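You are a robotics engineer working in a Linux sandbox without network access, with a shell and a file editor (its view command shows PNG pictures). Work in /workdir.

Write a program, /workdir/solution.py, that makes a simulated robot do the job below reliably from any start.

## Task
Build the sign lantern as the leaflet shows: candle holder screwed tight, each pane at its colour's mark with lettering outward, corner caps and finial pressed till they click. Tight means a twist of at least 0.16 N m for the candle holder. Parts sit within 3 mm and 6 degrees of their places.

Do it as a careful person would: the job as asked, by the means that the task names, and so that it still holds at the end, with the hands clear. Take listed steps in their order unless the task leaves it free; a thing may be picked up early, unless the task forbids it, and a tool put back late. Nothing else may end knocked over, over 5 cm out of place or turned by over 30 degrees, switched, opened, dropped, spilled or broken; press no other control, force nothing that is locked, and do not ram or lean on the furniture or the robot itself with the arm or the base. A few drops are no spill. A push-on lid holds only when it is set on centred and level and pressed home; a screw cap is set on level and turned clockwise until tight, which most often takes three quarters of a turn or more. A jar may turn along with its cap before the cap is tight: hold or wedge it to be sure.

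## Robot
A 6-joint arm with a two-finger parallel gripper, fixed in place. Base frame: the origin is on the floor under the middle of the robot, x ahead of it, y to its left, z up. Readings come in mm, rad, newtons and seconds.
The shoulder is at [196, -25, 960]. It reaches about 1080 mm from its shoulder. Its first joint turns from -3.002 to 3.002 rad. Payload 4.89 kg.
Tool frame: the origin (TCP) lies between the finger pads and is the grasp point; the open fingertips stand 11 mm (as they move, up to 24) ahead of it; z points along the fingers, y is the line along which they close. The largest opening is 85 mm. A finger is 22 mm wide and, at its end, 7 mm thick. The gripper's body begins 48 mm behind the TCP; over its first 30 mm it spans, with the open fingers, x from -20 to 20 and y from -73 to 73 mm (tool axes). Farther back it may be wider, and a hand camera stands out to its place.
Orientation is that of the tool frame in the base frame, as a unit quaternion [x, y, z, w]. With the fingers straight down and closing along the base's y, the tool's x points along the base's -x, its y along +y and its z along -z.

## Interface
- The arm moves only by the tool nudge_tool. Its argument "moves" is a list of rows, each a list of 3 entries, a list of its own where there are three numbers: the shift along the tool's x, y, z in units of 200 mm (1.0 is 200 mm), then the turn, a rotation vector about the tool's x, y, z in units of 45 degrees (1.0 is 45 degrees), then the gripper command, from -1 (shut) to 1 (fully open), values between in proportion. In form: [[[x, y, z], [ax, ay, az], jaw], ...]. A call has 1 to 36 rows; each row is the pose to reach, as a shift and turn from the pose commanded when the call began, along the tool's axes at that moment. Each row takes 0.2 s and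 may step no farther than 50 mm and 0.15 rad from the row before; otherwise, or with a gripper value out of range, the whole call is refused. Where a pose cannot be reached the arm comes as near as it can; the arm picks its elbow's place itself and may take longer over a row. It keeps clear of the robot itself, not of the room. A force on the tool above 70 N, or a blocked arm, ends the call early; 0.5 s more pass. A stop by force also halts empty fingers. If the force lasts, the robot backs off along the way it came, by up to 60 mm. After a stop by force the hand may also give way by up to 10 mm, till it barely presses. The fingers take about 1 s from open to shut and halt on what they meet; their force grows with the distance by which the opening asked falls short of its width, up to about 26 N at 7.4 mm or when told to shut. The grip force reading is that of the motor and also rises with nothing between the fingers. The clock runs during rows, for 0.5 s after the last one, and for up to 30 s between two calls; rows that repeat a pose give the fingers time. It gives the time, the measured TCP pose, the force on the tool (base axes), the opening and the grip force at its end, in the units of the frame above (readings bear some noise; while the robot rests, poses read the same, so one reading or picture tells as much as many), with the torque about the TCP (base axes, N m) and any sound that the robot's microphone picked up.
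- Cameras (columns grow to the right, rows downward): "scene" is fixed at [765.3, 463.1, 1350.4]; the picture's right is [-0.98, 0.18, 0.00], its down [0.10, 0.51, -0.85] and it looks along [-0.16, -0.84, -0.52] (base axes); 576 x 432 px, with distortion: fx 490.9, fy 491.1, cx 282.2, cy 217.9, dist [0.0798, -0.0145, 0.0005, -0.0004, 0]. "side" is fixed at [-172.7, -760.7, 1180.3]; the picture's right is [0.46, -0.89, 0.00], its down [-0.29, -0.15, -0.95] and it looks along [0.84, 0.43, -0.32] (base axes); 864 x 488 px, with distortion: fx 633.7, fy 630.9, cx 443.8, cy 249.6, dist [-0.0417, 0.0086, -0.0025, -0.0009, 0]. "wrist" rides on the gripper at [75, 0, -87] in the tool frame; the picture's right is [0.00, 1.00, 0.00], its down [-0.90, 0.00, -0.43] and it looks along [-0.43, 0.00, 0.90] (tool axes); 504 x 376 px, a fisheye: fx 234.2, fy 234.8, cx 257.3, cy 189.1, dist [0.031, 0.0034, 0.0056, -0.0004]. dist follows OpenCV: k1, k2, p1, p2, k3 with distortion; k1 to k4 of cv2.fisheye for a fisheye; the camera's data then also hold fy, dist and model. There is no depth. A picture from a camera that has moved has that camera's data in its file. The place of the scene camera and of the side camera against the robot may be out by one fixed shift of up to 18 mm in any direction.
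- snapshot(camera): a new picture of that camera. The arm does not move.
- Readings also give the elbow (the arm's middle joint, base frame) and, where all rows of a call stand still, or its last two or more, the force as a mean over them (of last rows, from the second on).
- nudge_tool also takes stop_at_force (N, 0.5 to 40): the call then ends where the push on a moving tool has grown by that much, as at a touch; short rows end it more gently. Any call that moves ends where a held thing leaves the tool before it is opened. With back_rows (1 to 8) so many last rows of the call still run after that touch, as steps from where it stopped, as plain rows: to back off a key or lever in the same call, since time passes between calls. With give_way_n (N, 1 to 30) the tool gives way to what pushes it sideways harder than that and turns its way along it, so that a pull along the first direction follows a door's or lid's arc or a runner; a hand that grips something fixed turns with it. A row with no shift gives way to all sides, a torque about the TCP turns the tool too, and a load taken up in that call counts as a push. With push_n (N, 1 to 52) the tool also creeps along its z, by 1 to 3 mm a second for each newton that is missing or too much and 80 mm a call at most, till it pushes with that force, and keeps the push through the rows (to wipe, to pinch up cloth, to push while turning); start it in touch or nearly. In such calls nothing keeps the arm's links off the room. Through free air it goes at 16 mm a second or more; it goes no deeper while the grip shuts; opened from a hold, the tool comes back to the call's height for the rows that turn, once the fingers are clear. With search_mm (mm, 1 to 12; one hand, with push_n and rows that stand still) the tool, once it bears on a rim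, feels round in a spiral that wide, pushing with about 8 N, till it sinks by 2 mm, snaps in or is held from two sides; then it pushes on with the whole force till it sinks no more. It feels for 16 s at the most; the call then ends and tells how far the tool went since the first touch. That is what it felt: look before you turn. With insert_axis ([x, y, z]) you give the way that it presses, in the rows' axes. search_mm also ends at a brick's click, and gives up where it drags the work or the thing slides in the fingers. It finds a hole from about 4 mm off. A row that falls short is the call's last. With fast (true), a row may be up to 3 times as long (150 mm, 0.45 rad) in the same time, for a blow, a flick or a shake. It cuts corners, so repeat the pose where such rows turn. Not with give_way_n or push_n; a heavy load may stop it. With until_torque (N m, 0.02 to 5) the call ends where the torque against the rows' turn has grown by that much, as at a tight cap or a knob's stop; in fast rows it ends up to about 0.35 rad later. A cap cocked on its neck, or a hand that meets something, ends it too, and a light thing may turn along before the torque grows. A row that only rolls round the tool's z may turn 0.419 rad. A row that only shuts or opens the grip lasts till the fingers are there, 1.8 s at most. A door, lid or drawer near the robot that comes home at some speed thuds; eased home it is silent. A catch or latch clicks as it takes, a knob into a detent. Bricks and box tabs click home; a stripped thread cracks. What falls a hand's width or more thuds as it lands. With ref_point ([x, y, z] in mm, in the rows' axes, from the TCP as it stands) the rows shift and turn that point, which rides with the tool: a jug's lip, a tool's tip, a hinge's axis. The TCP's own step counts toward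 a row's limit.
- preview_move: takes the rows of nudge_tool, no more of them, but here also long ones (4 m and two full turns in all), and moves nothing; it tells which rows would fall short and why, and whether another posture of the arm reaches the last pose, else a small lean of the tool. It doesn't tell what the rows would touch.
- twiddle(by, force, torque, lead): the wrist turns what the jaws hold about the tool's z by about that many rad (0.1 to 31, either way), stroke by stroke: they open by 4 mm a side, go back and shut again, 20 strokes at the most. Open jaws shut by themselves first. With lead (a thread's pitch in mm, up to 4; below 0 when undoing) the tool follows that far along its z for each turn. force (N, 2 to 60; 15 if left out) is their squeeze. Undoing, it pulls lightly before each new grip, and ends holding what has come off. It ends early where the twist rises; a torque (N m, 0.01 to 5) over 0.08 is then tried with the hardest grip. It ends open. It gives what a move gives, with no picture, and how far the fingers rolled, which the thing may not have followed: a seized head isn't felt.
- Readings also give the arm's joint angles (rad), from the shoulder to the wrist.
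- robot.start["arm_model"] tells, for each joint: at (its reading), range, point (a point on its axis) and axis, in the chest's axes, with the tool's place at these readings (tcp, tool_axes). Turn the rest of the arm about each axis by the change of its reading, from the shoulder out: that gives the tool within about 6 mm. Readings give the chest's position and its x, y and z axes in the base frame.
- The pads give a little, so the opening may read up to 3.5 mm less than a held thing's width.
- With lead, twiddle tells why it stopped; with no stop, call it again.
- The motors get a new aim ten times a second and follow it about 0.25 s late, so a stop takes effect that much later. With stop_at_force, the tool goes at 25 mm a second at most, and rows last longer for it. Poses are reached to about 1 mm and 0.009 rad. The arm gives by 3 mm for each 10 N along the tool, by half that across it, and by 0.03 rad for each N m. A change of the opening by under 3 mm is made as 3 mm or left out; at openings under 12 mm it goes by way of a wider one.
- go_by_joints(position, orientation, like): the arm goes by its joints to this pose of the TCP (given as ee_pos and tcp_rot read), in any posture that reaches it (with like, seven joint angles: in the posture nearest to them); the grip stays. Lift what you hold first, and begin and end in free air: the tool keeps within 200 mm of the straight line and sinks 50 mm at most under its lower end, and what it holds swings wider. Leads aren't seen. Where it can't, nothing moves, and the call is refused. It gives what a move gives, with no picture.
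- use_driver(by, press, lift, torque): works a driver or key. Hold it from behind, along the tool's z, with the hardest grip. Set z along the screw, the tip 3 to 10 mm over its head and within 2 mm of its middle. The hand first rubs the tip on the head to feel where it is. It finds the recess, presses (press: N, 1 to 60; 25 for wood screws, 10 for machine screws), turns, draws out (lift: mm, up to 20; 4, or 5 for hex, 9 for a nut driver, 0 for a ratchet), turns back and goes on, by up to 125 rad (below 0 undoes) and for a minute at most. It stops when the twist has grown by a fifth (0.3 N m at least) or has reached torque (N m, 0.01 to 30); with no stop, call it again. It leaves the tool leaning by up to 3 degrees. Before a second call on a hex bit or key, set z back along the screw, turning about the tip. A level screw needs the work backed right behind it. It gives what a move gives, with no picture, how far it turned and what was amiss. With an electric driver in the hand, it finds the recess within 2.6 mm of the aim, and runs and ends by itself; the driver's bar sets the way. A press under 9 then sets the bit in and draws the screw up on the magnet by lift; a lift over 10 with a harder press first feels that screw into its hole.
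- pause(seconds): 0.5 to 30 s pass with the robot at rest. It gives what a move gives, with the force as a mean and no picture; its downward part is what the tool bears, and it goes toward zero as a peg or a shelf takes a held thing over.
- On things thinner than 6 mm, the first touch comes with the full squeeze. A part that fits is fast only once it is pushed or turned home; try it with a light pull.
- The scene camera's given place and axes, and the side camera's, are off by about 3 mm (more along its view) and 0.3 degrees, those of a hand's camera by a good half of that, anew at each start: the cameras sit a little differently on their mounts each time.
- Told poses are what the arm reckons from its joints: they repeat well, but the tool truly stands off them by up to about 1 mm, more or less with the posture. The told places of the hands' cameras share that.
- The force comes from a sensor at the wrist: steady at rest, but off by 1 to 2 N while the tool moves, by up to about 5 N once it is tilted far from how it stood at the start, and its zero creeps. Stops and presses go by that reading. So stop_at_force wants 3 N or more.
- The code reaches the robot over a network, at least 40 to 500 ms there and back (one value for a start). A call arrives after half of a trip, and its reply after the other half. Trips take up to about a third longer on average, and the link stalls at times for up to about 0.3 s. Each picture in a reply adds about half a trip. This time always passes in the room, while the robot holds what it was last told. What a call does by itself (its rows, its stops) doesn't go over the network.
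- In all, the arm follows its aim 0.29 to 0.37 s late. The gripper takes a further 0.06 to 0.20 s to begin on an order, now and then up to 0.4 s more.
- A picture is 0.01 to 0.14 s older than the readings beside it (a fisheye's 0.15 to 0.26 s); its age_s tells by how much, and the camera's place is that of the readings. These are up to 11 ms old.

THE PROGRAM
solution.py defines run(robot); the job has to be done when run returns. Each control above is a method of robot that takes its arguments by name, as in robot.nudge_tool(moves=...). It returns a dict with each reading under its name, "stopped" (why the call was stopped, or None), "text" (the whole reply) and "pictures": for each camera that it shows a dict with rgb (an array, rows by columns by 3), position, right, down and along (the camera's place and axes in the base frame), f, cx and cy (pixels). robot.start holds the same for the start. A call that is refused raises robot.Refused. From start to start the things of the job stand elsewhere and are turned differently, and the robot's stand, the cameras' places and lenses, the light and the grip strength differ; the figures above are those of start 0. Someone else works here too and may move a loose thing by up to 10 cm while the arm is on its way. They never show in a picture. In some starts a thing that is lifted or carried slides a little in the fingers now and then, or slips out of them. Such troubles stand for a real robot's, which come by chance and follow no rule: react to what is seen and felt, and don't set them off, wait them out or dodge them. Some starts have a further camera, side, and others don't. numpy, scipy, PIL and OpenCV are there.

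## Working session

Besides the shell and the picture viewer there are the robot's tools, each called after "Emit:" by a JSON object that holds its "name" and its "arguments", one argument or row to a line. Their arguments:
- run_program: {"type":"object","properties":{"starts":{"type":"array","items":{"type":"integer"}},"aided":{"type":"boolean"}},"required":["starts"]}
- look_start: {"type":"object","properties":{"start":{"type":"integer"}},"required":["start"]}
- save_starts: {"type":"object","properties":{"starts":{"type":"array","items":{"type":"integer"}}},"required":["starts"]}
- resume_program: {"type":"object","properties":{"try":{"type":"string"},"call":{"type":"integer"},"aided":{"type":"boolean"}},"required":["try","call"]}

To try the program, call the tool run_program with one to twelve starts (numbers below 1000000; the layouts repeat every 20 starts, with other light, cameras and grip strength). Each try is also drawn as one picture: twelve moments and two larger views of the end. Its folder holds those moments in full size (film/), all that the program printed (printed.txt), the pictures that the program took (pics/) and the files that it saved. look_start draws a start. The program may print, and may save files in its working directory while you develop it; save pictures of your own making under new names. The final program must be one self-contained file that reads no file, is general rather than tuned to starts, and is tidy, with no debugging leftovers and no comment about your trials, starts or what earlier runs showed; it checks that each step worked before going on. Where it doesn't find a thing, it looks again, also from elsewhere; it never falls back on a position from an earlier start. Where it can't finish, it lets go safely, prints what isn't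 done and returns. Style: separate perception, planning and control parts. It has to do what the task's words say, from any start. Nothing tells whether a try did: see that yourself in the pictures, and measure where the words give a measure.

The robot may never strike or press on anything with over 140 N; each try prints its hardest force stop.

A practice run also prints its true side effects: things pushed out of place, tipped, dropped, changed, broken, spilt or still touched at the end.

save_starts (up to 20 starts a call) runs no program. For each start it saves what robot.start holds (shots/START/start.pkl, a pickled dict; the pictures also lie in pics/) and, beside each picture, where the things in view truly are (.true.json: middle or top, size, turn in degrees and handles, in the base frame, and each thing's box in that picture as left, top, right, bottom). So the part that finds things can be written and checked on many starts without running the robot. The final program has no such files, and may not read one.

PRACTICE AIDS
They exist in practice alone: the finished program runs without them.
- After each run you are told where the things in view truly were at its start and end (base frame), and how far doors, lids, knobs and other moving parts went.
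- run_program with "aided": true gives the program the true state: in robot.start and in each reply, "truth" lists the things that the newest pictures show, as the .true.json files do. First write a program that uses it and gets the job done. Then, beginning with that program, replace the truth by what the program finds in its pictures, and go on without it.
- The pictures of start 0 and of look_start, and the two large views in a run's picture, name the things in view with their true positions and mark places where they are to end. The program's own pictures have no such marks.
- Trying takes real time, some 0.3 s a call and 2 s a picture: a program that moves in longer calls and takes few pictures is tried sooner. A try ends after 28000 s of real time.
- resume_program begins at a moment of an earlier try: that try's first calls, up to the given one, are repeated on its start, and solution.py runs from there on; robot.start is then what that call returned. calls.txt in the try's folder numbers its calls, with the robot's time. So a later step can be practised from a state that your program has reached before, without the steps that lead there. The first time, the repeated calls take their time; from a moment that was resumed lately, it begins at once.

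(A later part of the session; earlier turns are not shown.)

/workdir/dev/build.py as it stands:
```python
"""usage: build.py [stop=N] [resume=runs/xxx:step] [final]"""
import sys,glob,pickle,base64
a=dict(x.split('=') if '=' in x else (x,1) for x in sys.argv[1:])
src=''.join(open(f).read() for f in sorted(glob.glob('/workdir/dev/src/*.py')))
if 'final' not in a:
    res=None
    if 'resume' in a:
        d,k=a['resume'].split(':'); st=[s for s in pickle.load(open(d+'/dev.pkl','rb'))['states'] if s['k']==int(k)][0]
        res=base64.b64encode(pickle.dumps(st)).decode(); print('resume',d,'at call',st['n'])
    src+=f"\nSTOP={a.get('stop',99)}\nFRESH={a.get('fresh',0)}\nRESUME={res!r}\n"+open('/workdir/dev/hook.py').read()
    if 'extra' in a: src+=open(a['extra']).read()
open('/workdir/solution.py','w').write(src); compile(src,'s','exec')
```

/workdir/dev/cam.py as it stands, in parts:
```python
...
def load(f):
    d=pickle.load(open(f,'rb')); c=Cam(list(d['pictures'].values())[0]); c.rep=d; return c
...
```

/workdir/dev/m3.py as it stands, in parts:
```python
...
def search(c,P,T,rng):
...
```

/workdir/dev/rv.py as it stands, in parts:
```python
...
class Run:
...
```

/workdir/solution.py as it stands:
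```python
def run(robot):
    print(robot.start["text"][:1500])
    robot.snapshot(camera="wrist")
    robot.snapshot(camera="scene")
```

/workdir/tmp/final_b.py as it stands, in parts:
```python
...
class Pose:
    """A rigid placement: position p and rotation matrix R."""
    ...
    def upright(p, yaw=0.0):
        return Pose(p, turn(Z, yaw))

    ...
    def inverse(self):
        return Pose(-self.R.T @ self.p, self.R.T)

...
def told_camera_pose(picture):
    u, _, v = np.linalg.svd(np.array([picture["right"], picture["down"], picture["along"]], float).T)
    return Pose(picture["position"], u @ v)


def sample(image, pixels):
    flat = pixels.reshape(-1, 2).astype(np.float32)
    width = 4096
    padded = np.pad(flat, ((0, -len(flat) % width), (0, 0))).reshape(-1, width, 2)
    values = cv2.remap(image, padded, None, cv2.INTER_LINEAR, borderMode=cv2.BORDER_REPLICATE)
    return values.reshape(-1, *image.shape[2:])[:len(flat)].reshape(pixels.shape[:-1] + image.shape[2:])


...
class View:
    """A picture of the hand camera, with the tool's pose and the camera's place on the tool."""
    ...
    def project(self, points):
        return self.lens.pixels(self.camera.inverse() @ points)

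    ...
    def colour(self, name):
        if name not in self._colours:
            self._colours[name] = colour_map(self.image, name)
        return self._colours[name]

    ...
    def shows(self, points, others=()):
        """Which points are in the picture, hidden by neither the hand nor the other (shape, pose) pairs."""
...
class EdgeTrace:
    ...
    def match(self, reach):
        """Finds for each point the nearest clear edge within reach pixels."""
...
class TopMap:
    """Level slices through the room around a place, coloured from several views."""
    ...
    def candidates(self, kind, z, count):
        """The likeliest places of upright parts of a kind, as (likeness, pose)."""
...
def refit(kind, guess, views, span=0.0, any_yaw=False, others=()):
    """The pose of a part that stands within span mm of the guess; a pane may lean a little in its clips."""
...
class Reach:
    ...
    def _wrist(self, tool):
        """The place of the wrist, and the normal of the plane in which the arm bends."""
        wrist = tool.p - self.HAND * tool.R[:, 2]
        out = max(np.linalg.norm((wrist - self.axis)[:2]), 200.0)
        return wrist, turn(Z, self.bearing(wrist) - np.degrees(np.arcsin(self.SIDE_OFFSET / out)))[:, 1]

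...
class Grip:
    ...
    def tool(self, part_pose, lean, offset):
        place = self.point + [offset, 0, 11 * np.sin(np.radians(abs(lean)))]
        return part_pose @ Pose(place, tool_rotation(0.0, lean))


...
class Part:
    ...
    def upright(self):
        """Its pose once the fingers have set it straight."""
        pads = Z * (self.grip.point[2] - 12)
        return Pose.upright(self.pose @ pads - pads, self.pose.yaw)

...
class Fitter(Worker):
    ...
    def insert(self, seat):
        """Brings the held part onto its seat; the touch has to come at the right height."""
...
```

View /workdir/tmp/v507.png

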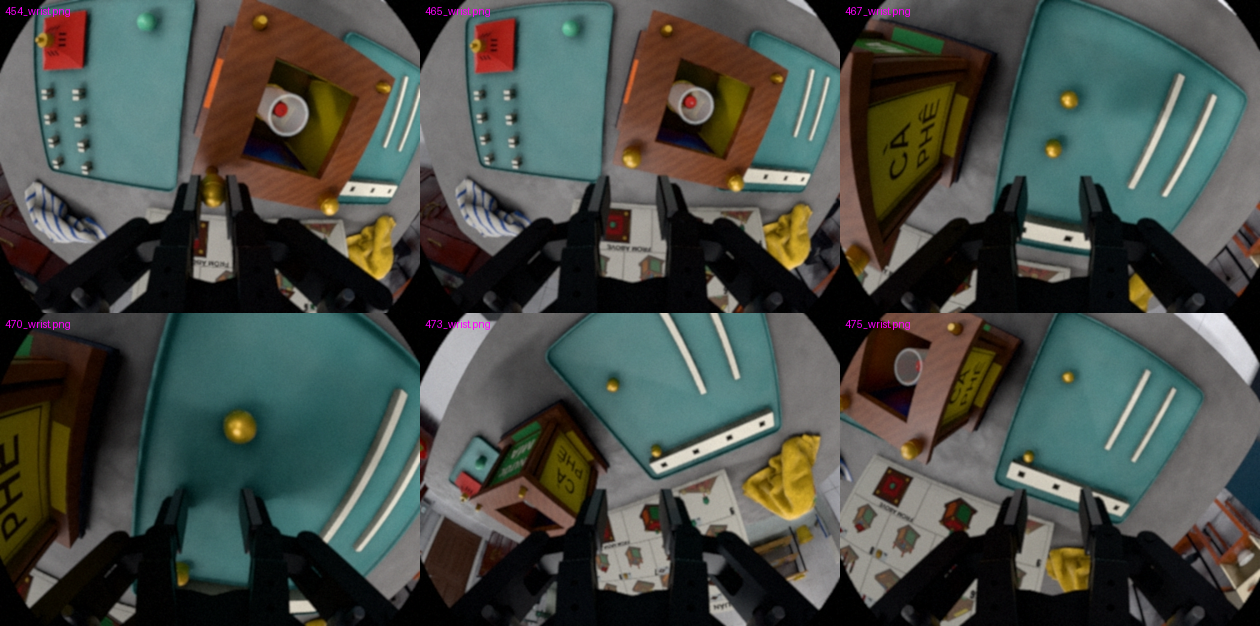

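Emit:
{"name": "resume_program", "arguments": {
  "try": "028_start501",
  "call": 241
}}

```text
start 501: the program ran to its end; ended at 521 s after 2 calls; force stops 0; side effects: none; picture: runs/029_start501/film.png
truly, at the start (base frame, mm): sign lantern base middle [542.0, -452.0, 751.0], turned -138.0 degrees; sign candle middle [383.0, -544.0, 759.0], turned -134.0 degrees; glass chimney middle [490.0, -646.0, 770.0], turned -134.0 degrees; lantern post middle [850.0, -269.0, 807.0], turned -137.0 degrees; lantern post middle [805.0, -311.0, 807.0], turned -137.0 degrees; lantern post middle [759.0, -353.0, 807.0], turned -137.0 degrees; lantern post middle [714.0, -395.0, 807.0], turned -137.0 degrees; green lantern pane middle [341.0, -702.0, 788.0], turned -134.0 degrees; orange lantern pane middle [403.0, -761.0, 788.0], turned -134.0 degrees; blue lantern pane middle [310.0, -672.0, 788.0], turned -134.0 degrees; yellow lantern pane middle [372.0, -732.0, 788.0], turned -134.0 degrees; lantern top frame middle [705.0, -183.0, 747.0], turned -137.0 degrees; lantern roof middle [251.0, -616.0, 765.0], turned -134.0 degrees; candle holder middle [432.0, -590.0, 747.0], turned -134.0 degrees; corner cap middle [571.0, -229.0, 743.0], turned -137.0 degrees; corner cap middle [606.0, -267.0, 743.0], turned -137.0 degrees
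truly, at the end (base frame, mm): sign lantern base middle [542.0, -452.0, 751.0], turned -138.0 degrees; sign candle middle [542.0, -452.0, 800.0], turned -124.0 degrees; glass chimney middle [542.0, -453.0, 811.0], turned -123.0 degrees; lantern post middle [620.0, -457.0, 816.0], turned 131.0 degrees; lantern post middle [537.0, -529.0, 816.0], turned 131.0 degrees; lantern post middle [547.0, -374.0, 816.0], turned 131.0 degrees; lantern post middle [464.0, -447.0, 816.0], turned -139.0 degrees; green lantern pane middle [340.0, -701.0, 788.0], turned -134.0 degrees; orange lantern pane middle [403.0, -761.0, 788.0], turned -134.0 degrees; blue lantern pane middle [310.0, -672.0, 788.0], turned -134.0 degrees; yellow lantern pane middle [462.0, -581.0, 740.0], turned 62.0 degrees; lantern top frame middle [705.0, -183.0, 747.0], turned -137.0 degrees; lantern roof middle [251.0, -616.0, 765.0], turned -134.0 degrees; candle holder middle [542.0, -452.0, 774.0], turned 94.0 degrees; corner cap middle [571.0, -229.0, 743.0], turned -137.0 degrees; corner cap middle [606.0, -267.0, 743.0], turned -137.0 degrees
clock: 520.5
ee_pos: [438.8, -615.4, 1025.2]
tcp_rot: [-0.1, 0.995, -0.002, -0.001]
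contact_force: [-0.3, -0.4, -0.5]
ft_torque: [0.05, -0.06, -0.01]
grip_width: 0.0
grip_force: 25.4
joint angles: [-1.204, 0.548, 0.0, 1.166, 1.717, 1.574, -1.407]
elbow: [146.0, -203.9, 1323.0]
joints allow a turn about the tool's z of: [4.363, -1.571]
chest position: [-0.1, 0.2, 960.0]
chest axes: [[1.0, 0.0001, 0.0], [-0.0001, 1.0, 0.0], [0.0, 0.0, 1.0]]
heard: thud
stopped in row 14: the held thing left the tool; the commanded pose is now the measured one
```

```bash
cd /workdir && python dev/build.py final && md5sum solution.py && grep -h "NOTE found" runs/*/log.txt | awk '{print $3,$4}' | sed 's/\[.*//' | sort | uniq -c; grep -l "NOTE found.*pane" runs/*/log.txt; grep -h "NOTE found.*pane" runs/*/log.txt; cat dev/dv.py | head -60
```

```text
3d220641265e6c41be04e5d990c8c7a3  solution.py
      6 blue pane
      9 candle 
     10 candle holder
      5 chimney 
     14 corner cap
      1 finial 
      1 green pane
     22 post 
      3 roof 
      3 top frame
      1 yellow pane
runs/017_start50/log.txt
runs/020_start57/log.txt
runs/021_start48/log.txt
runs/021_start49/log.txt
runs/021_start57/log.txt
runs/022_start57/log.txt
NOTE found yellow pane [ 542.8 -611.4  732.9] yaw 44.8 tilt 1.6
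NOTE found blue pane [ 318.2 -571.5  732.7] yaw 50.0 tilt 0.2
NOTE found blue pane [ 316.7 -576.6  732.7] yaw 52.0 tilt 1.7
NOTE found blue pane [ 316.9 -577.1  732.7] yaw 50.3 tilt 1.6
NOTE found blue pane [ 341.6 -619.9  733. ] yaw 45.6 tilt 0.1
NOTE found blue pane [ 445.8 -529.3  733.3] yaw 49.9 tilt 0.1
NOTE found blue pane [ 289.6 -527.2  732.6] yaw 51.6 tilt 1.1
NOTE found green pane [ 323.7 -550.4  733. ] yaw 51.9 tilt 1.9
"""dev helpers: load the sources, make Views from pickles, draw overlays"""
import glob,pickle,os
import numpy as np
np.set_printoptions(suppress=True,precision=2,linewidth=180)
for f in sorted(glob.glob('/workdir/dev/src/*.py')): exec(compile(open(f).read(),f,'exec'))
Pose.tilt = property(lambda s: float(np.degrees(np.arccos(np.clip(s.R[2, 2], -1, 1)))))
def oldview(f,mount=CAMERA_IN_TOOL,D=np.array([1.0,.28,.1])):
    d=pickle.load(open(f,'rb')); pic=d['pictures']['wrist']
    return View(pic,(told_camera_pose(pic)@CAMERA_IN_TOOL.inverse()).shifted(-D),mount,d['grip_width'])
def overlay(view,items,size=380,label='',pad=8,others=()):
    trs=[EdgeTrace(view,s,p,others) for s,p in items]
    px=np.vstack([t.pixels for t in trs])
    if not len(px): px=np.array([[150,100],[350,300.]])
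    lo,hi=px.min(0)-pad,px.max(0)+pad; c=(lo+hi)/2; s=size/max(hi-lo)
    M=np.array([[s,0,size/2-c[0]*s],[0,s,size/2-c[1]*s]])
    im=cv2.warpAffine(view.image[...,::-1],M,(size,size),flags=cv2.INTER_CUBIC)
    im=(255*(np.clip(im,0,255)/255)**.75).astype(np.uint8)
    for p in px: cv2.circle(im,tuple(int(round(v*4)) for v in (M@[*p,1])),4,(255,0,255),-1,cv2.LINE_AA,2)
    cv2.putText(im,label,(3,14),0,.45,(0,0,0),3); cv2.putText(im,label,(3,14),0,.45,(255,255,255),1); return im
def sheet(ims,cols,out='tmp/a.png'):
    ims=list(ims)
    while len(ims)%cols: ims.append(ims[0]*0)
    cv2.imwrite(out,np.vstack([np.hstack(ims[r:r+cols]) for r in range(0,len(ims),cols)]))
def ps(p): return f'{p.p} yaw {p.yaw:.2f} tilt {p.tilt:.2f}'
```

```bash
cd /workdir && cat > dev/t10.py <<'E'
import sys,re,json; sys.path.insert(0,'/workdir/dev')
from rv import *
for lg in sorted(glob.glob('/workdir/runs/0[12]*/log.txt')):
    d=os.path.dirname(lg)
    if int(d.split('/')[-1][:3])<17: continue
    L=open(lg).read().split('\n')
    idx=[i for i,l in enumerate(L) if l.startswith('NOTE found')]
    if not idx: continue
    try: r=Run(d)
    except Exception as e: print(d,e); continue
    for i in idx:
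        m=re.match(r'NOTE found (.*?) \[(.*?)\] yaw (\S+)',L[i]); kind=KINDS[m[1]]; p=np.array(m[2].split(),float)
        looks=[int(re.search(r'LOOK (\d+)',l)[1]) for l in L[:i] if ' LOOK ' in l][-3:]
        try: vs=[r[k] for k in looks]
        except Exception as e: print(d,'x',e); continue
        f=refit(kind,Pose.upright(p,float(m[3])),vs)
        top=TopMap(vs,p,120,cell=2.0); c=[c for c in top.candidates(kind,p[2],4) if np.linalg.norm((c[1].p-p)[:2])<20]
        nxt=next((l for l in L[i+1:] if l.startswith('    fit') ),'')
        s=re.search(r'sup (\S+)',nxt)
        print(d[-12:],m[1],p.round(),'sup %.2f'%f.support,'like %.2f'%(c[0][0] if c else -1),'next',s and s[1])
E
python dev/t10.py
```

```text
/017_start39 corner cap [ 725. -276.  734.] sup 0.77 like 0.99 next 0.87/52
/017_start44 corner cap [ 650. -288.  733.] sup 0.91 like 0.98 next 0.87/52
/017_start44 corner cap [ 650. -288.  733.] sup 0.75 like 0.99 next 0.96/52
/017_start44 corner cap [ 649. -288.  733.] sup 0.75 like 0.99 next 0.94/52
/017_start44 corner cap [ 650. -288.  733.] sup 0.79 like 0.99 next 0.94/52
/017_start44 corner cap [ 650. -288.  733.] sup 0.67 like 0.99 next None
/017_start45 corner cap [669. -44. 733.] sup 0.71 like 0.99 next 0.77/52
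/017_start50 yellow pane [ 543. -611.  733.] sup 0.60 like 0.86 next 0.91/320
/019_start48 candle holder [ 406. -558.  733.] sup 0.73 like 0.99 next 0.78/182
/019_start54 chimney [ 437. -616.  733.] sup 0.93 like 0.77 next 0.98/140
/019_start55 roof [ 366. -497.  734.] sup 0.90 like 0.95 next 0.89/207
/020_start48 candle holder [ 464. -540.  733.] sup 0.64 like 0.99 next 0.74/178
/020_start48 candle [ 417. -493.  733.] sup 0.72 like 0.85 next 0.79/128
/020_start48 chimney [ 520. -596.  733.] sup 0.66 like 0.57 next 0.84/140
/020_start49 candle holder [ 562. -441.  734.] sup 0.56 like 0.97 next 0.80/178
/020_start49 candle [ 509. -396.  734.] sup 0.72 like 0.84 next 0.72/128
/020_start51 candle holder [ 449. -476.  733.] sup 0.77 like 0.99 next 0.86/179
/020_start51 candle [ 400. -432.  733.] sup 0.82 like 0.85 next 0.82/128
/020_start51 post [ 449. -350.  749.] sup 0.26 like 0.35 next 0.17/166
/020_start51 post [ 448. -350.  749.] sup 0.29 like 0.35 next 0.17/139
/020_start51 post [936. 143. 749.] sup 0.39 like 0.59 next 0.03/166
/020_start57 candle holder [ 401. -433.  733.] sup 0.63 like 0.99 next 0.83/180
/020_start57 candle [ 348. -392.  733.] sup 0.69 like 0.84 next 0.83/128
/020_start57 blue pane [ 318. -572.  733.] sup 0.38 like 0.78 next 0.41/160
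/020_start57 blue pane [ 317. -577.  733.] sup 0.38 like 0.58 next 0.42/258
/020_start57 blue pane [ 317. -577.  733.] sup 0.27 like 0.62 next 0.33/319
/021_start48 candle [ 451. -404.  729.] sup 0.77 like 0.85 next 0.81/128
/021_start48 post [ 840. -279.  749.] sup 0.64 like 0.62 next 0.80/114
/021_start48 blue pane [ 342. -620.  733.] sup 0.74 like 0.85 next 0.82/315
/021_start48 top frame [ 737. -158.  741.] sup 0.88 like 0.95 next 0.97/251
/021_start48 corner cap [ 713. -316.  733.] sup 0.56 like 0.99 next 0.63/52
/021_start48 corner cap [ 640. -244.  733.] sup 0.51 like 0.99 next 0.60/52
/021_start48 corner cap [ 554. -269.  729.] sup 0.61 like 0.99 next 0.88/52
/021_start48 corner cap [ 677. -281.  733.] sup 0.56 like 0.99 next 0.69/52
/021_start48 roof [ 284. -558.  733.] sup 0.85 like 0.91 next 0.85/207
/021_start48 finial [ 422. -375.  729.] sup 0.78 like 0.97 next 0.75/68
/021_start49 candle [ 552. -318.  733.] sup 0.68 like 0.80 next 0.76/128
/021_start49 post [ 865. -264.  749.] sup 0.71 like 0.56 next 0.76/114
/021_start49 blue pane [ 446. -529.  733.] sup 0.78 like 0.88 next 0.82/328
/021_start57 candle [ 403. -325.  729.] sup 0.68 like 0.82 next 0.72/128
/021_start57 post [ 714. -253.  749.] sup 0.75 like 0.56 next 0.88/113
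/021_start57 blue pane [ 290. -527.  733.] sup 0.82 like 0.77 next 0.87/335
/021_start57 top frame [714. -45. 741.] sup 0.77 like 0.98 next 0.97/257
/021_start57 corner cap [574. -86. 733.] sup 0.64 like 0.99 next 0.61/54
/021_start57 corner cap [ 678. -201.  733.] sup 0.59 like 0.99 next 0.78/54
/022_start57 green pane [ 324. -550.  733.] sup 0.53 like 0.76 next 0.90/330
024_start206 chimney [ 466. -390.  734.] sup 0.89 like 0.71 next 0.91/140
024_start207 candle holder [ 364. -503.  732.] sup 0.68 like 0.99 next 0.75/178
027_start404 candle holder [ 349. -520.  733.] sup 0.83 like 0.99 next 0.85/178
027_start404 candle [ 299. -476.  733.] sup 0.79 like 0.84 next 0.80/128
027_start404 chimney [ 408. -575.  733.] sup 0.82 like 0.65 next 0.87/140
027_start404 post [ 773. -204.  749.] sup 0.74 like 0.56 next 0.89/139
027_start404 post [ 478. -496.  749.] sup 0.23 like 0.33 next 0.35/139
027_start404 post [ 346. -670.  749.] sup 0.39 like 0.34 next 0.24/101
027_start404 post [919. 108. 749.] sup 0.72 like 0.53 next 0.04/141
027_start404 post [ 471. -257.  749.] sup 0.27 like 0.39 next 0.39/139
027_start404 post [ 478. -496.  749.] sup 0.21 like 0.34 next 0.45/163
027_start404 post [ 348. -660.  749.] sup 0.45 like 0.37 next 0.46/140
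027_start404 post [ 469. -259.  749.] sup 0.25 like 0.38 next None
027_start405 candle holder [ 456. -406.  733.] sup 0.84 like 0.98 next 0.86/178
027_start405 candle [ 409. -358.  733.] sup 0.83 like 0.83 next 0.85/128
027_start405 chimney [ 512. -463.  733.] sup 0.88 like 0.67 next 0.93/140
027_start405 post [887. -88. 749.] sup 0.78 like 0.38 next 0.91/139
027_start405 post [ 456. -522.  749.] sup 0.42 like 0.37 next 0.27/139
027_start405 post [ 623. -453.  749.] sup 0.31 like -1.00 next 0.34/166
027_start405 post [ 453. -541.  749.] sup 0.46 like 0.35 next 0.28/143
027_start405 post [ 542. -361.  749.] sup 0.47 like -1.00 next 0.19/139
027_start405 post [ 448. -535.  749.] sup 0.42 like -1.00 next 0.20/119
027_start405 post [ 670. -252.  749.] sup 0.49 like 0.35 next 0.13/99
027_start405 post [967. 153. 749.] sup 0.30 like -1.00 next None
```

```bash
cd /workdir && cat > dev/t11.py <<'E'
import sys,re,json; sys.path.insert(0,'/workdir/dev')
from dv import *
d='/workdir/runs/028_start501/pics/'
def pic(k):
    j=json.load(open(d+f'{k}_wrist.json')); j['rgb']=cv2.imread(d+f'{k}_wrist.png')[...,::-1]; j.setdefault('f',j.get('fx')); return j
def V(k,op=16): 
    p=pic(k); return View(p,told_camera_pose(p)@CAMERA_IN_TOOL.inverse(),CAMERA_IN_TOOL,op)
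kind=KINDS['yellow pane']
for ks,c,h in (((284,286,289),[438,-615,734],170),((291,293,295),[380,-620,734],300),((297,299,302),[700,-280,734],300),((308,310,312),[889,-365,734],200)):
    vs=[V(k) for k in ks]; top=TopMap(vs,np.array(c,float),h,cell=2.0)
    for like,g in top.candidates(kind,734,4):
        f=refit(kind,g,vs,span=8.0,any_yaw=True); print(ks,'%.2f'%like,f.pose.p.round(),'%.2f'%f.support,f.count)
E
python dev/t11.py
```

```text
(297, 299, 302) 0.79 [ 917. -435.  734.] 0.44 302
(297, 299, 302) 0.76 [ 965. -431.  734.] 0.45 320
(297, 299, 302) 0.72 [1007. -438.  734.] 0.45 365
(297, 299, 302) 0.71 [ 903. -435.  734.] 0.49 311
(308, 310, 312) 0.59 [1012. -400.  734.] 0.22 348
(308, 310, 312) 0.56 [1016. -345.  734.] 0.26 400
(308, 310, 312) 0.54 [1029. -367.  734.] 0.23 397
(308, 310, 312) 0.51 [ 973. -412.  734.] 0.34 429
```

```bash
cd /workdir && for d in 017_start50 022_start57 020_start57; do echo == $d; grep -n "^   .*pane \[" runs/$d/log.txt | head -4 | cut -c1-120;  grep -B22 "NOTE found.*pane" runs/$d/log.txt | grep -v LOOK | cut -c1-210 | head -16; done
```

```text
== 017_start50
42:   yellow pane [ 543.2 -611.1  732.9] yaw 45.3 tilt 1.4
43:   blue pane [ 482.  -550.5  732.9] yaw 45.2 tilt 1.3
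44:   orange pane [ 569.8 -636.9  732.9] yaw 45.4 tilt 1.9
45:   green pane [ 512.8 -580.4  732.9] yaw 45.1 tilt 1.3
    fit PANE [ 543.  -611.4  732.9] yaw 45.2 tilt 1.5 sup 0.93/319 d=[-0.12, -0.23, 0.0] r=[-0.1 -0.1 -0.1]
    lettering 0.179
    lettering 0.009
#230 travel.move n=23  t=480.1 p=[547.6, -614.4, 907.8] r=206.7/-0.3,-0.3 F=[0.3, -0.2, 0.7] T=[0.06, 0.03, -0.01] w=16.0/0.1 
#231 travel.move n=5  t=481.8 p=[543.3, -609.9, 907.9] r=225.3/-0.4,-0.0 F=[0.3, -0.6, 0.2] T=[0.08, 0.05, 0.01] w=16.0/0.1 
#232 try_to_take.move n=9  t=484.4 p=[540.8, -609.8, 882.9] r=225.2/-0.4,-0.0 F=[-0.2, -0.3, 1.0] T=[0.06, -0.01, -0.02] w=16.0/0.0 
#233 try_to_take.feel n=11 {'stop_at_force': 8.0} t=487.3 p=[540.8, -610.2, 827.6] r=225.2/-0.4,-0.0 F=[-0.4, -0.5, 0.7] T=[0.08, -0.08, 0.0] w=16.0/0.0 
    fit PANE [ 542.5 -611.4  732.9] yaw -134.9 tilt 1.4 sup 0.95/135 d=[-0.54, 0.02, -0.01] r=[ 0.1  0.1 -0.1]
    fit PANE [ 542.7 -611.3  732.9] yaw -134.9 tilt 1.4 sup 0.91/454 d=[-0.36, 0.05, -0.01] r=[ 0.1  0.  -0.1]
#235 settle.move n=5  t=489.3 p=[540.7, -610.3, 827.9] r=225.6/0.1,0.2 F=[0.1, -0.2, 0.3] T=[0.03, 0.0, -0.02] w=16.0/0.0 
#236 settle.move n=5  t=491.1 p=[540.7, -610.3, 827.8] r=225.2/0.0,0.3 F=[0.0, 0.0, 0.3] T=[0.0, -0.01, -0.01] w=16.0/0.1 
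#237 try_to_take.work_fingers n=3  t=492.8 p=[541.0, -610.4, 827.8] r=224.9/0.5,-0.3 F=[1.5, -3.1, 0.5] T=[-0.05, -0.11, 0.07] w=2.7/26.2 mean force: [0.97, -1.94, 0.36]
#239 take.move n=6  t=494.7 p=[541.1, -609.5, 877.6] r=224.8/0.3,-0.0 F=[0.3, -0.5, -0.7] T=[0.07, 0.03, -0.01] w=0.0/25.1 stopped in row 6: the held thing left the tool; the commanded pose is now the measured 
#240 do.move n=6  t=496.6 p=[541.1, -609.5, 927.6] r=224.8/0.3,-0.0 F=[-0.1, -0.5, 0.0] T=[0.06, -0.02, -0.03] w=0.0/23.9 
#241 travel.move n=31  t=503.6 p=[555.8, -563.6, 940.2] r=73.4/-6.0,-20.8 F=[-0.3, -0.8, 0.9] T=[0.17, -0.05, -0.03] w=0.0/24.3 
#243 travel.move n=18  t=508.2 p=[555.8, -626.3, 944.5] r=128.5/2.0,-2.4 F=[-0.5, -0.6, -0.2] T=[0.11, -0.07, 0.0] w=0.0/24.2 
== 022_start57
42:   yellow pane [ 358.2 -580.2  733. ] yaw 52.2 tilt 1.6
43:   blue pane [ 290.3 -526.9  733. ] yaw 52.2 tilt 1.5
44:   orange pane [ 391.2 -607.   733. ] yaw 52.5 tilt 1.2
45:   green pane [ 323.8 -553.3  733. ] yaw 52.1 tilt 1.3
#388 travel.move n=8  t=826.3 p=[372.8, -591.9, 907.9] r=51.8/-0.1,0.1 F=[-1.5, -1.8, -1.2] T=[0.25, -0.2, 0.02] w=16.7/0.0 
    fit PANE [ 322.5 -551.1  733. ] yaw 51.9 tilt 0.2 sup 0.92/333 d=[1.49, 0.53, 0.0] r=[ 0.1  0.2 -0. ]
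    lettering 0.173
    lettering 0.011
#390 travel.move n=6  t=828.5 p=[322.6, -550.8, 908.3] r=51.8/0.1,0.1 F=[0.2, -1.3, -1.8] T=[0.2, 0.03, 0.01] w=16.7/0.0 
#391 try_to_take.move n=5  t=830.2 p=[322.7, -550.7, 883.3] r=51.8/0.1,0.1 F=[-0.9, -1.3, -0.7] T=[0.16, -0.13, 0.02] w=16.7/0.0 
#392 try_to_take.feel n=11 {'stop_at_force': 8.0} t=833.1 p=[323.2, -551.0, 827.6] r=51.8/-0.1,0.1 F=[-0.7, -1.4, -1.1] T=[0.19, -0.08, 0.02] w=16.7/0.0 
    fit PANE [ 322.9 -551.   733. ] yaw 52.0 tilt 0.1 sup 0.94/136 d=[0.39, 0.05, -0.0] r=[-0.1 -0.1  0.1]
    fit PANE [ 322.6 -551.1  733. ] yaw 51.9 tilt 0.2 sup 0.92/469 d=[0.09, -0.04, -0.0] r=[-0. -0.  0.]
#394 try_to_take.work_fingers n=3  t=835.0 p=[323.2, -551.0, 827.7] r=51.8/-0.1,0.1 F=[-0.9, -1.2, -1.1] T=[0.18, -0.1, 0.03] w=2.7/21.2 mean force: [-0.58, -1.41, -1.19]
#396 take.move n=6  t=836.7 p=[323.3, -550.9, 878.5] r=51.8/0.1,0.1 F=[-0.8, -1.8, -1.8] T=[0.26, -0.09, 0.0] w=0.0/21.0 stopped in row 6: the held thing left the tool; the commanded pose is now the measured on
#397 do.move n=6  t=838.6 p=[323.2, -550.5, 928.6] r=51.8/0.1,0.1 F=[-0.8, -0.7, -1.2] T=[0.1, -0.1, -0.01] w=0.0/20.8 
#398 travel.move n=12  t=841.8 p=[346.2, -509.8, 940.4] r=60.3/-10.7,-19.0 F=[-0.2, -2.0, -2.3] T=[0.19, 0.06, -0.05] w=0.0/21.1 
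#400 travel.move n=19  t=846.5 p=[332.4, -571.6, 944.4] r=115.4/1.2,-2.8 F=[-0.3, -0.3, -1.0] T=[0.03, -0.03, 0.01] w=0.0/21.0 
#402 travel.move n=19  t=851.2 p=[275.6, -543.2, 940.4] r=170.3/21.8,-3.5 F=[0.0, -0.5, -1.3] T=[0.05, -0.01, 0.07] w=0.0/20.9 
NOTE found green pane [ 323.7 -550.4  733. ] yaw 51.9 tilt 1.9
== 020_start57
42:   yellow pane [ 358.3 -580.8  732.7] yaw 52.1 tilt 2.0
43:   blue pane [ 290.3 -526.7  732.7] yaw 52.1 tilt 1.5
44:   orange pane [ 391.5 -607.4  732.7] yaw 51.8 tilt 1.6
45:   green pane [ 323.7 -553.5  732.7] yaw 51.9 tilt 1.4
#303 settle.move n=5  t=617.9 p=[288.0, -525.6, 827.4] r=51.7/0.0,0.0 F=[-0.6, -0.6, -0.4] T=[0.09, -0.08, 0.01] w=16.7/0.0 
#304 try_to_take.work_fingers n=3  t=619.6 p=[288.4, -526.0, 827.4] r=51.8/0.2,-0.2 F=[1.8, -2.1, -1.1] T=[-0.03, -0.16, 0.06] w=2.7/20.5 mean force: [0.88, -1.5, -0.99]
#306 take.move n=6  t=621.6 p=[287.9, -525.0, 877.2] r=51.7/0.0,0.0 F=[-0.7, -0.2, -3.0] T=[0.03, -0.1, -0.01] w=2.7/21.1 
    took lean 0 offset 0
NOTE staged drop 58
#307 _t.move n=5  t=623.3 p=[287.9, -525.2, 885.2] r=51.7/0.0,0.0 F=[-0.7, -1.2, -2.5] T=[0.18, -0.1, 0.0] w=2.7/21.2 
#308 _t.work_fingers n=3  t=625.3 p=[287.9, -525.2, 885.1] r=51.7/0.0,0.0 F=[-0.6, -0.9, -1.7] T=[0.13, -0.08, -0.01] w=6.1/0.1 mean force: [-0.73, -0.92, -1.71]
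#309 _t.work_fingers n=3  t=626.8 p=[287.9, -525.2, 885.1] r=51.7/0.0,0.0 F=[-0.7, -0.9, -1.6] T=[0.14, -0.11, 0.0] w=0.0/21.0 mean force: [-0.74, -0.93, -1.63]
#310 do.move n=6  t=628.7 p=[288.0, -525.4, 935.2] r=51.7/0.0,0.0 F=[-0.1, -1.3, -1.5] T=[0.21, -0.01, 0.0] w=0.0/21.0 
#311 travel.move n=12  t=631.8 p=[312.9, -483.8, 939.8] r=59.0/-11.4,-18.7 F=[-0.7, -2.2, -2.6] T=[0.21, -0.02, -0.05] w=0.0/21.5 
#313 travel.move n=19  t=636.5 p=[297.1, -544.7, 943.9] r=113.9/1.2,-2.8 F=[-0.7, -1.1, -0.8] T=[0.17, -0.08, 0.02] w=0.0/21.0 
#315 travel.move n=20  t=641.4 p=[241.6, -515.7, 939.7] r=168.8/21.5,-4.4 F=[0.4, 0.1, -0.8] T=[-0.01, 0.03, 0.05] w=0.0/21.6 
#317 travel.move n=26  t=648.0 p=[361.6, -414.5, 973.9] r=65.2/-9.0,-19.9 F=[-0.2, -2.6, -2.0] T=[0.26, 0.02, -0.06] w=0.0/20.8 
#319 travel.move n=19  t=652.7 p=[342.1, -490.7, 984.1] r=120.3/1.5,-2.6 F=[-0.9, -0.4, -1.7] T=[0.06, -0.11, 0.01] w=0.0/20.9 
#321 travel.move n=20  t=657.6 p=[266.8, -472.3, 975.7] r=175.4/21.7,-1.9 F=[0.2, -0.1, -0.9] T=[0.02, 0.02, 0.06] w=0.0/20.8 
NOTE found blue pane [ 318.2 -571.5  732.7] yaw 50.0 tilt 0.2
```

```bash
cd /workdir && cat > solution.py <<'E'
def run(robot):
    print(robot.start["text"][:700])
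    robot.snapshot(camera="wrist")
    robot.snapshot(camera="scene")
E
```

```text
(no output)
```

Emit:
{"name": "resume_program", "arguments": {
  "try": "028_start501",
  "call": 240
}}

```text
start 501: the program ran to its end; ended at 517 s after 2 calls; force stops 0; side effects: sign pane yellow is still touched; picture: runs/030_start501/film.png
truly, at the start (base frame, mm): sign lantern base middle [542.0, -452.0, 751.0], turned -138.0 degrees; sign candle middle [383.0, -544.0, 759.0], turned -134.0 degrees; glass chimney middle [490.0, -646.0, 770.0], turned -134.0 degrees; lantern post middle [850.0, -269.0, 807.0], turned -137.0 degrees; lantern post middle [805.0, -311.0, 807.0], turned -137.0 degrees; lantern post middle [759.0, -353.0, 807.0], turned -137.0 degrees; lantern post middle [714.0, -395.0, 807.0], turned -137.0 degrees; green lantern pane middle [341.0, -702.0, 788.0], turned -134.0 degrees; orange lantern pane middle [403.0, -761.0, 788.0], turned -134.0 degrees; blue lantern pane middle [310.0, -672.0, 788.0], turned -134.0 degrees; yellow lantern pane middle [372.0, -732.0, 788.0], turned -134.0 degrees; lantern top frame middle [705.0, -183.0, 747.0], turned -137.0 degrees; lantern roof middle [251.0, -616.0, 765.0], turned -134.0 degrees; candle holder middle [432.0, -590.0, 747.0], turned -134.0 degrees; corner cap middle [571.0, -229.0, 743.0], turned -137.0 degrees; corner cap middle [606.0, -267.0, 743.0], turned -137.0 degrees
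truly, at the end (base frame, mm): sign lantern base middle [542.0, -452.0, 751.0], turned -138.0 degrees; sign candle middle [542.0, -452.0, 800.0], turned -124.0 degrees; glass chimney middle [542.0, -453.0, 811.0], turned -123.0 degrees; lantern post middle [620.0, -457.0, 816.0], turned 131.0 degrees; lantern post middle [537.0, -529.0, 816.0], turned 131.0 degrees; lantern post middle [547.0, -374.0, 816.0], turned 131.0 degrees; lantern post middle [464.0, -447.0, 816.0], turned -139.0 degrees; green lantern pane middle [341.0, -702.0, 788.0], turned -134.0 degrees; orange lantern pane middle [403.0, -761.0, 788.0], turned -134.0 degrees; blue lantern pane middle [310.0, -672.0, 788.0], turned -134.0 degrees; yellow lantern pane middle [373.0, -732.0, 806.0], turned -134.0 degrees; lantern top frame middle [705.0, -183.0, 747.0], turned -137.0 degrees; lantern roof middle [251.0, -616.0, 765.0], turned -134.0 degrees; candle holder middle [542.0, -452.0, 774.0], turned 94.0 degrees; corner cap middle [571.0, -229.0, 743.0], turned -137.0 degrees; corner cap middle [606.0, -267.0, 743.0], turned -137.0 degrees
clock: 517.0
ee_pos: [371.9, -731.8, 878.9]
tcp_rot: [-0.392, 0.92, 0.002, -0.001]
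contact_force: [0.5, -0.1, -1.6]
ft_torque: [0.01, 0.06, -0.02]
grip_width: 2.8
grip_force: 28.1
joint angles: [-1.337, 0.829, 0.0, 1.068, 1.895, 1.573, -2.143]
elbow: [139.0, -302.9, 1247.0]
joints allow a turn about the tool's z of: [5.061, -0.873]
chest position: [-0.1, 0.2, 960.0]
chest axes: [[1.0, 0.0, 0.0], [0.0, 1.0, 0.0], [0.0, 0.0, 1.0]]
```

```bash
cd /workdir && python dev/build.py final && md5sum solution.py
```

```text
3d220641265e6c41be04e5d990c8c7a3  solution.py
```

```bash
cd /workdir && ls runs/030_start501/pics | tail -5; python - <<'E'
from PIL import Image
import glob
a=Image.open('/workdir/runs/028_start501/pics/278_wrist.png').convert('RGB')
b=Image.open(sorted(glob.glob('/workdir/runs/030_start501/pics/*_wrist.png'))[-1]).convert('RGB')
im=Image.new('RGB',(1200,900))
for i,p in enumerate((a,b)): im.paste(p.crop((157,76,357,376)).resize((600,900),Image.BICUBIC),(600*i,0))
im.save('/workdir/tmp/a.png')
E
cat > dev/t12.py <<'E'
import glob,re,os
import numpy as np
n=0
for lg in sorted(glob.glob('/workdir/runs/0[12]*/log.txt')):
    d=os.path.dirname(lg); k=int(d.split('/')[-1][:3])
    if k not in (15,16,17,18,19,24): continue
    n+=1; step=None; out=[]; cur=[]
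    for l in open(lg):
        if l.startswith('===='):
            if cur: out.append(f'{step}: '+' '.join(cur))
            step=l.split(' ',2)[2].strip(); cur=[]
        m=re.match(r'\s+held (\S+) gain (\S+) foot \[(.*?)\]',l)
        if m and float(m[2])>0.25:
            z=float(m[3].split()[2])
            if abs(z)>2.5: cur.append(f'{z:.0f}')
        m=re.match(r'\s+gap (\S+)',l)
        if m and 'pane' in step and abs(float(m[1]))>3: cur.append('g'+m[1])
        if 'left the tool' in l: cur.append('OUT@'+l.split()[1]+re.search(r'row \d+',l)[0].replace(' ',''))
    if cur: out.append(f'{step}: '+' '.join(cur))
    if out: print(d[-12:],' | '.join(out))
print(n)
E
python dev/t12.py
```

```text
281_wrist.json
281_wrist.png
282_scene.json
282_scene.png
/016_start27 blue pane: g3.8 g3.8 g3.7 | top frame: OUT@travel.moverow6 -5 -5
/016_start31 top frame: -5 -5
/016_start33 blue pane: -7 -7 | orange pane: 3 | green pane: g4.8
/016_start34 candle holder: OUT@take.moverow6 | orange pane: -7 -6
/017_start37 blue pane: -28 -28 -28 | corner cap 1: -3 -3 -3
/017_start40 blue pane: -5 g5.0
/017_start50 yellow pane: OUT@take.moverow6 | green pane: -7 -7 -7
/018_start44 green pane: -29
/019_start49 green pane: g4.2
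/019_start51 post 3: -16 -16 -16
/019_start53 orange pane: 3 g3.6
/019_start54 yellow pane: -8 -8 -8
/019_start57 orange pane: -6 -6 -36 g-4.3 -6 -6 -30 | green pane: -8 -9 -36 g-5.1 -12 -12 -37 g-5.2 -6 -12 -32 g-5.2 -13 -13 -37 g-5.1 -12 -12 -13 g-3.3 -13 -13 -30 g-5.2
/019_start58 candle holder: -3 -3 | chimney: -6 -6 -6 | orange pane: -6 -7 -7 | top frame: -6 -6 -6
024_start209 post 3: -12 -7 -8 | top frame: -4 -4 -5
024_start210 orange pane: g5.4
024_start211 candle holder: -3 -3 -3 | yellow pane: g3.5 | blue pane: g6.6 | orange pane: g3.6 | green pane: g6.9
52
```

View /workdir/tmp/a.png

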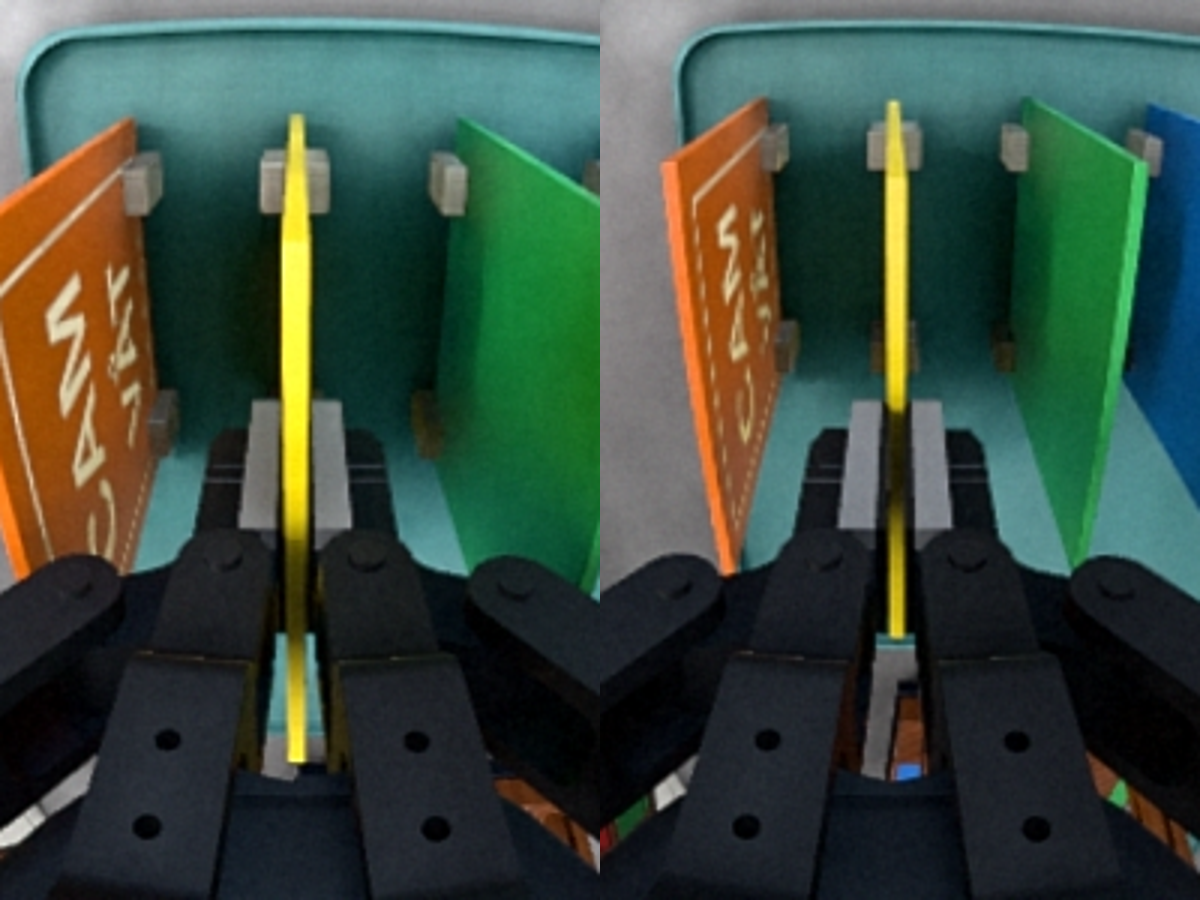

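```bash
cd /workdir && cp -r dev/src dev/src_028 && cat > dev/t13.py <<'E'
import sys,re,json; sys.path.insert(0,'/workdir/dev')
from rv import *
def pane_slide(colour, hold, view, farthest, dbg=False):
    slides = np.arange(0, farthest)
    ends = view.tool @ hold @ np.array([[-48, 0, PANE_HEIGHT - slide] for slide in slides])
    bare = view.shows(ends) * (0.5 - sample(view.colour(colour), view.project(ends)))
    if dbg: print('   ',''.join('.' if b==0 else str(int(min(9,(0.5-b)*10))) for b in bare))
    return slides[np.argmax(np.cumsum(bare))]
res=[]
for lg in sorted(glob.glob('/workdir/runs/0[12]*/log.txt')):
    d=os.path.dirname(lg); k=int(d.split('/')[-1][:3])
    if k not in (17,18,19,24): continue
    r=Run(d); L=open(lg).read().split('\n'); step=''; looks=[]
    for l in L:
        if l.startswith('===='): step=l.split(' ',2)[2].strip(); looks=[]; lean=0
        if 'pane' not in step: continue
        m=re.search(r'LOOK (\d+) (\S+)',l)
        if m: looks.append((int(m[1]),m[2]))
        m=re.match(r'\s+took lean (\S+)',l)
        if m: lean=int(m[1]); looks=looks[-1:]
        m=re.match(r'\s+gap (\S+)',l)
        if m:
            hold=GRIPS[PANE].tool(Pose(),lean,0).inverse(); c=step.split()[0]
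            e=[pane_slide(c,hold,r[k],37) for k,w in looks]
            res.append((c,lean,float(m[1]),e))
            if max(e)>3 or float(m[1])>3:
                print(d[-12:],c,lean,m[1],e,[k for k,w in looks]); [pane_slide(c,hold,r[k],37,1) for k,w in looks[:2]]
            looks=[]
print(len(res),sum(x[1]!=0 for x in res))
d='/workdir/runs/030_start501/pics/'
j=json.load(open(d+'281_wrist.json')); j['rgb']=cv2.imread(d+'281_wrist.png')[...,::-1]; j.setdefault('f',j.get('fx'))
print(pane_slide('yellow',GRIPS[PANE].tool(Pose(),0,0).inverse(),View(j,Pose(),CAMERA_IN_TOOL,3),37,1))
E
python dev/t13.py 2>&1 | tail -90
```

```text
/019_start57 green 0 -5.2 [np.int64(8), np.int64(8)] [86, 87]
    ...00000199999999999999999999........
    ...00000189999999999999999999........
/019_start57 green 0 -5.1 [np.int64(8), np.int64(8)] [88, 89]
    ...00000189999999999999999999........
    ...00000199999999999999999999........
/019_start57 green 0 -3.3 [np.int64(8), np.int64(8)] [90, 91]
    ...00000189999999999999999999........
    ...00000189999999999999999999........
/019_start57 green 0 -5.2 [np.int64(8), np.int64(8)] [92, 93]
    ...00000189999999999999999999........
    ...00000189999999999999999999........
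/019_start58 orange 0 -0.3 [np.int64(10), np.int64(6), np.int64(6)] [72, 73, 74]
    .000000123468999999999999999996000000
    .000002788888899999999999999999999987
/019_start59 yellow 0 -0.1 [np.int64(0), np.int64(0), np.int64(36)] [58, 59, 60]
    ........99999999999999999999852000000
    ........99999999999989999888888754446
/019_start60 yellow 0 0.1 [np.int64(0), np.int64(36), np.int64(36)] [58, 59, 60]
    ....988877888888899999995100000000000
    ....355431000000000000000000000000000
/019_start60 orange 0 -0.5 [np.int64(36), np.int64(36), np.int64(36)] [72, 73, 74]
    ....000000012233344455555555541000000
    ....000000000000000000000000000000000
/019_start60 green 0 -0.1 [np.int64(0), np.int64(36), np.int64(36)] [79, 80, 81]
    ....999999999999999999999765421000000
    ....888888888888899970000000000000000
/019_start62 orange 0 -0.1 [np.int64(8), np.int64(36), np.int64(0)] [72, 73, 74]
    .....12346788999999999999999999987000
    .....99999999999999753000000000000000
024_start200 yellow 0 0.2 [np.int64(0), np.int64(36), np.int64(36)] [58, 59, 60]
    ...9999999999999999999999999941000000
    ...7899998775310000000000000000000000
024_start200 orange 0 0.2 [np.int64(9), np.int64(36), np.int64(36)] [72, 73, 74]
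    ...0000123578999999999999999999961000
    ...2344444443321000000000000000000000
024_start201 orange 0 0.3 [np.int64(12), np.int64(0), np.int64(0)] [72, 73, 74]
    .....012334445555555555567887776.....
    .....666667666666666666555555555.....
024_start202 orange 0 -0.4 [np.int64(11), np.int64(36), np.int64(36)] [72, 73, 74]
    .....00000235566789999999999999995000
    .....99999999999984000000000000000000
024_start203 yellow 0 -0.2 [np.int64(0), np.int64(24), np.int64(24)] [58, 59, 60]
    ....999999999999999999998............
    ....887876654432100000000............
024_start203 orange 0 0.1 [np.int64(12), np.int64(24), np.int64(24)] [72, 73, 74]
    ....000012334566777777788............
    ....666655544332210000000............
024_start204 yellow 0 -0.0 [np.int64(10), np.int64(0), np.int64(0)] [58, 59, 60]
    ......0002357999999999999999999999974
    ......9999999999999999999999410000000
024_start204 orange 0 -0.2 [np.int64(12), np.int64(0), np.int64(0)] [72, 73, 74]
    ......0000124789999999999999999994000
    ......9999999999999999999999999961000
024_start205 yellow 0 0.0 [np.int64(0), np.int64(36), np.int64(36)] [60, 61, 62]
    ..99999999999999999999999996300000000
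    ..67777788998664320000000000000000000
024_start205 orange 0 -0.3 [np.int64(11), np.int64(36), np.int64(36)] [74, 75, 76]
    ..00000000135899999999999999999600000
    ..24445666776666555532111100000000000
024_start206 orange 0 0.0 [np.int64(6), np.int64(0), np.int64(0)] [76, 77, 78]
    .....34679999999999999999999999500000
    .....99999999999999999999999999998520
024_start207 orange 0 0.1 [np.int64(13), np.int64(0), np.int64(0)] [77, 78, 79]
    .....00000112467899999999999999999100
    .....88999999999998877776665443210000
024_start208 orange 0 -0.1 [np.int64(7), np.int64(0), np.int64(0)] [72, 73, 74]
    .......457899999999999999999999993000
    .......999999999999999999999998887778
024_start209 orange 0 0.1 [np.int64(8), np.int64(0), np.int64(0)] [72, 73, 74]
    .......346789999999999999999999961000
    .......999999999999887765431000000000
024_start210 orange 0 5.4 [np.int64(11), np.int64(0), np.int64(0)] [74, 75, 76]
    ...........46788889999999999999999400
    ...........99999999999999999972000000
024_start211 yellow 0 3.5 [np.int64(8), np.int64(36), np.int64(36)] [58, 59, 60]
    ...0001335778888899998899999888820000
    ...3223321110000000000000000000000000
024_start211 blue 0 6.6 [np.int64(0), np.int64(0), np.int64(0)] [65, 66, 67]
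    ...8999999999999999999999999999999975
    ...9999999999999999999999999999999975
024_start211 orange 0 3.6 [np.int64(0), np.int64(36), np.int64(36)] [72, 73, 74]
    ...9999999998888888888874100000000000
    ...0000000000000000000000000000000000
024_start211 green 0 6.9 [np.int64(3), np.int64(5), np.int64(5)] [79, 80, 81]
    ...4556777898888888888899999899994200
    ...0009999999998888888999200000022100
158 1
    .....00000000000000000000000000079999
31
```

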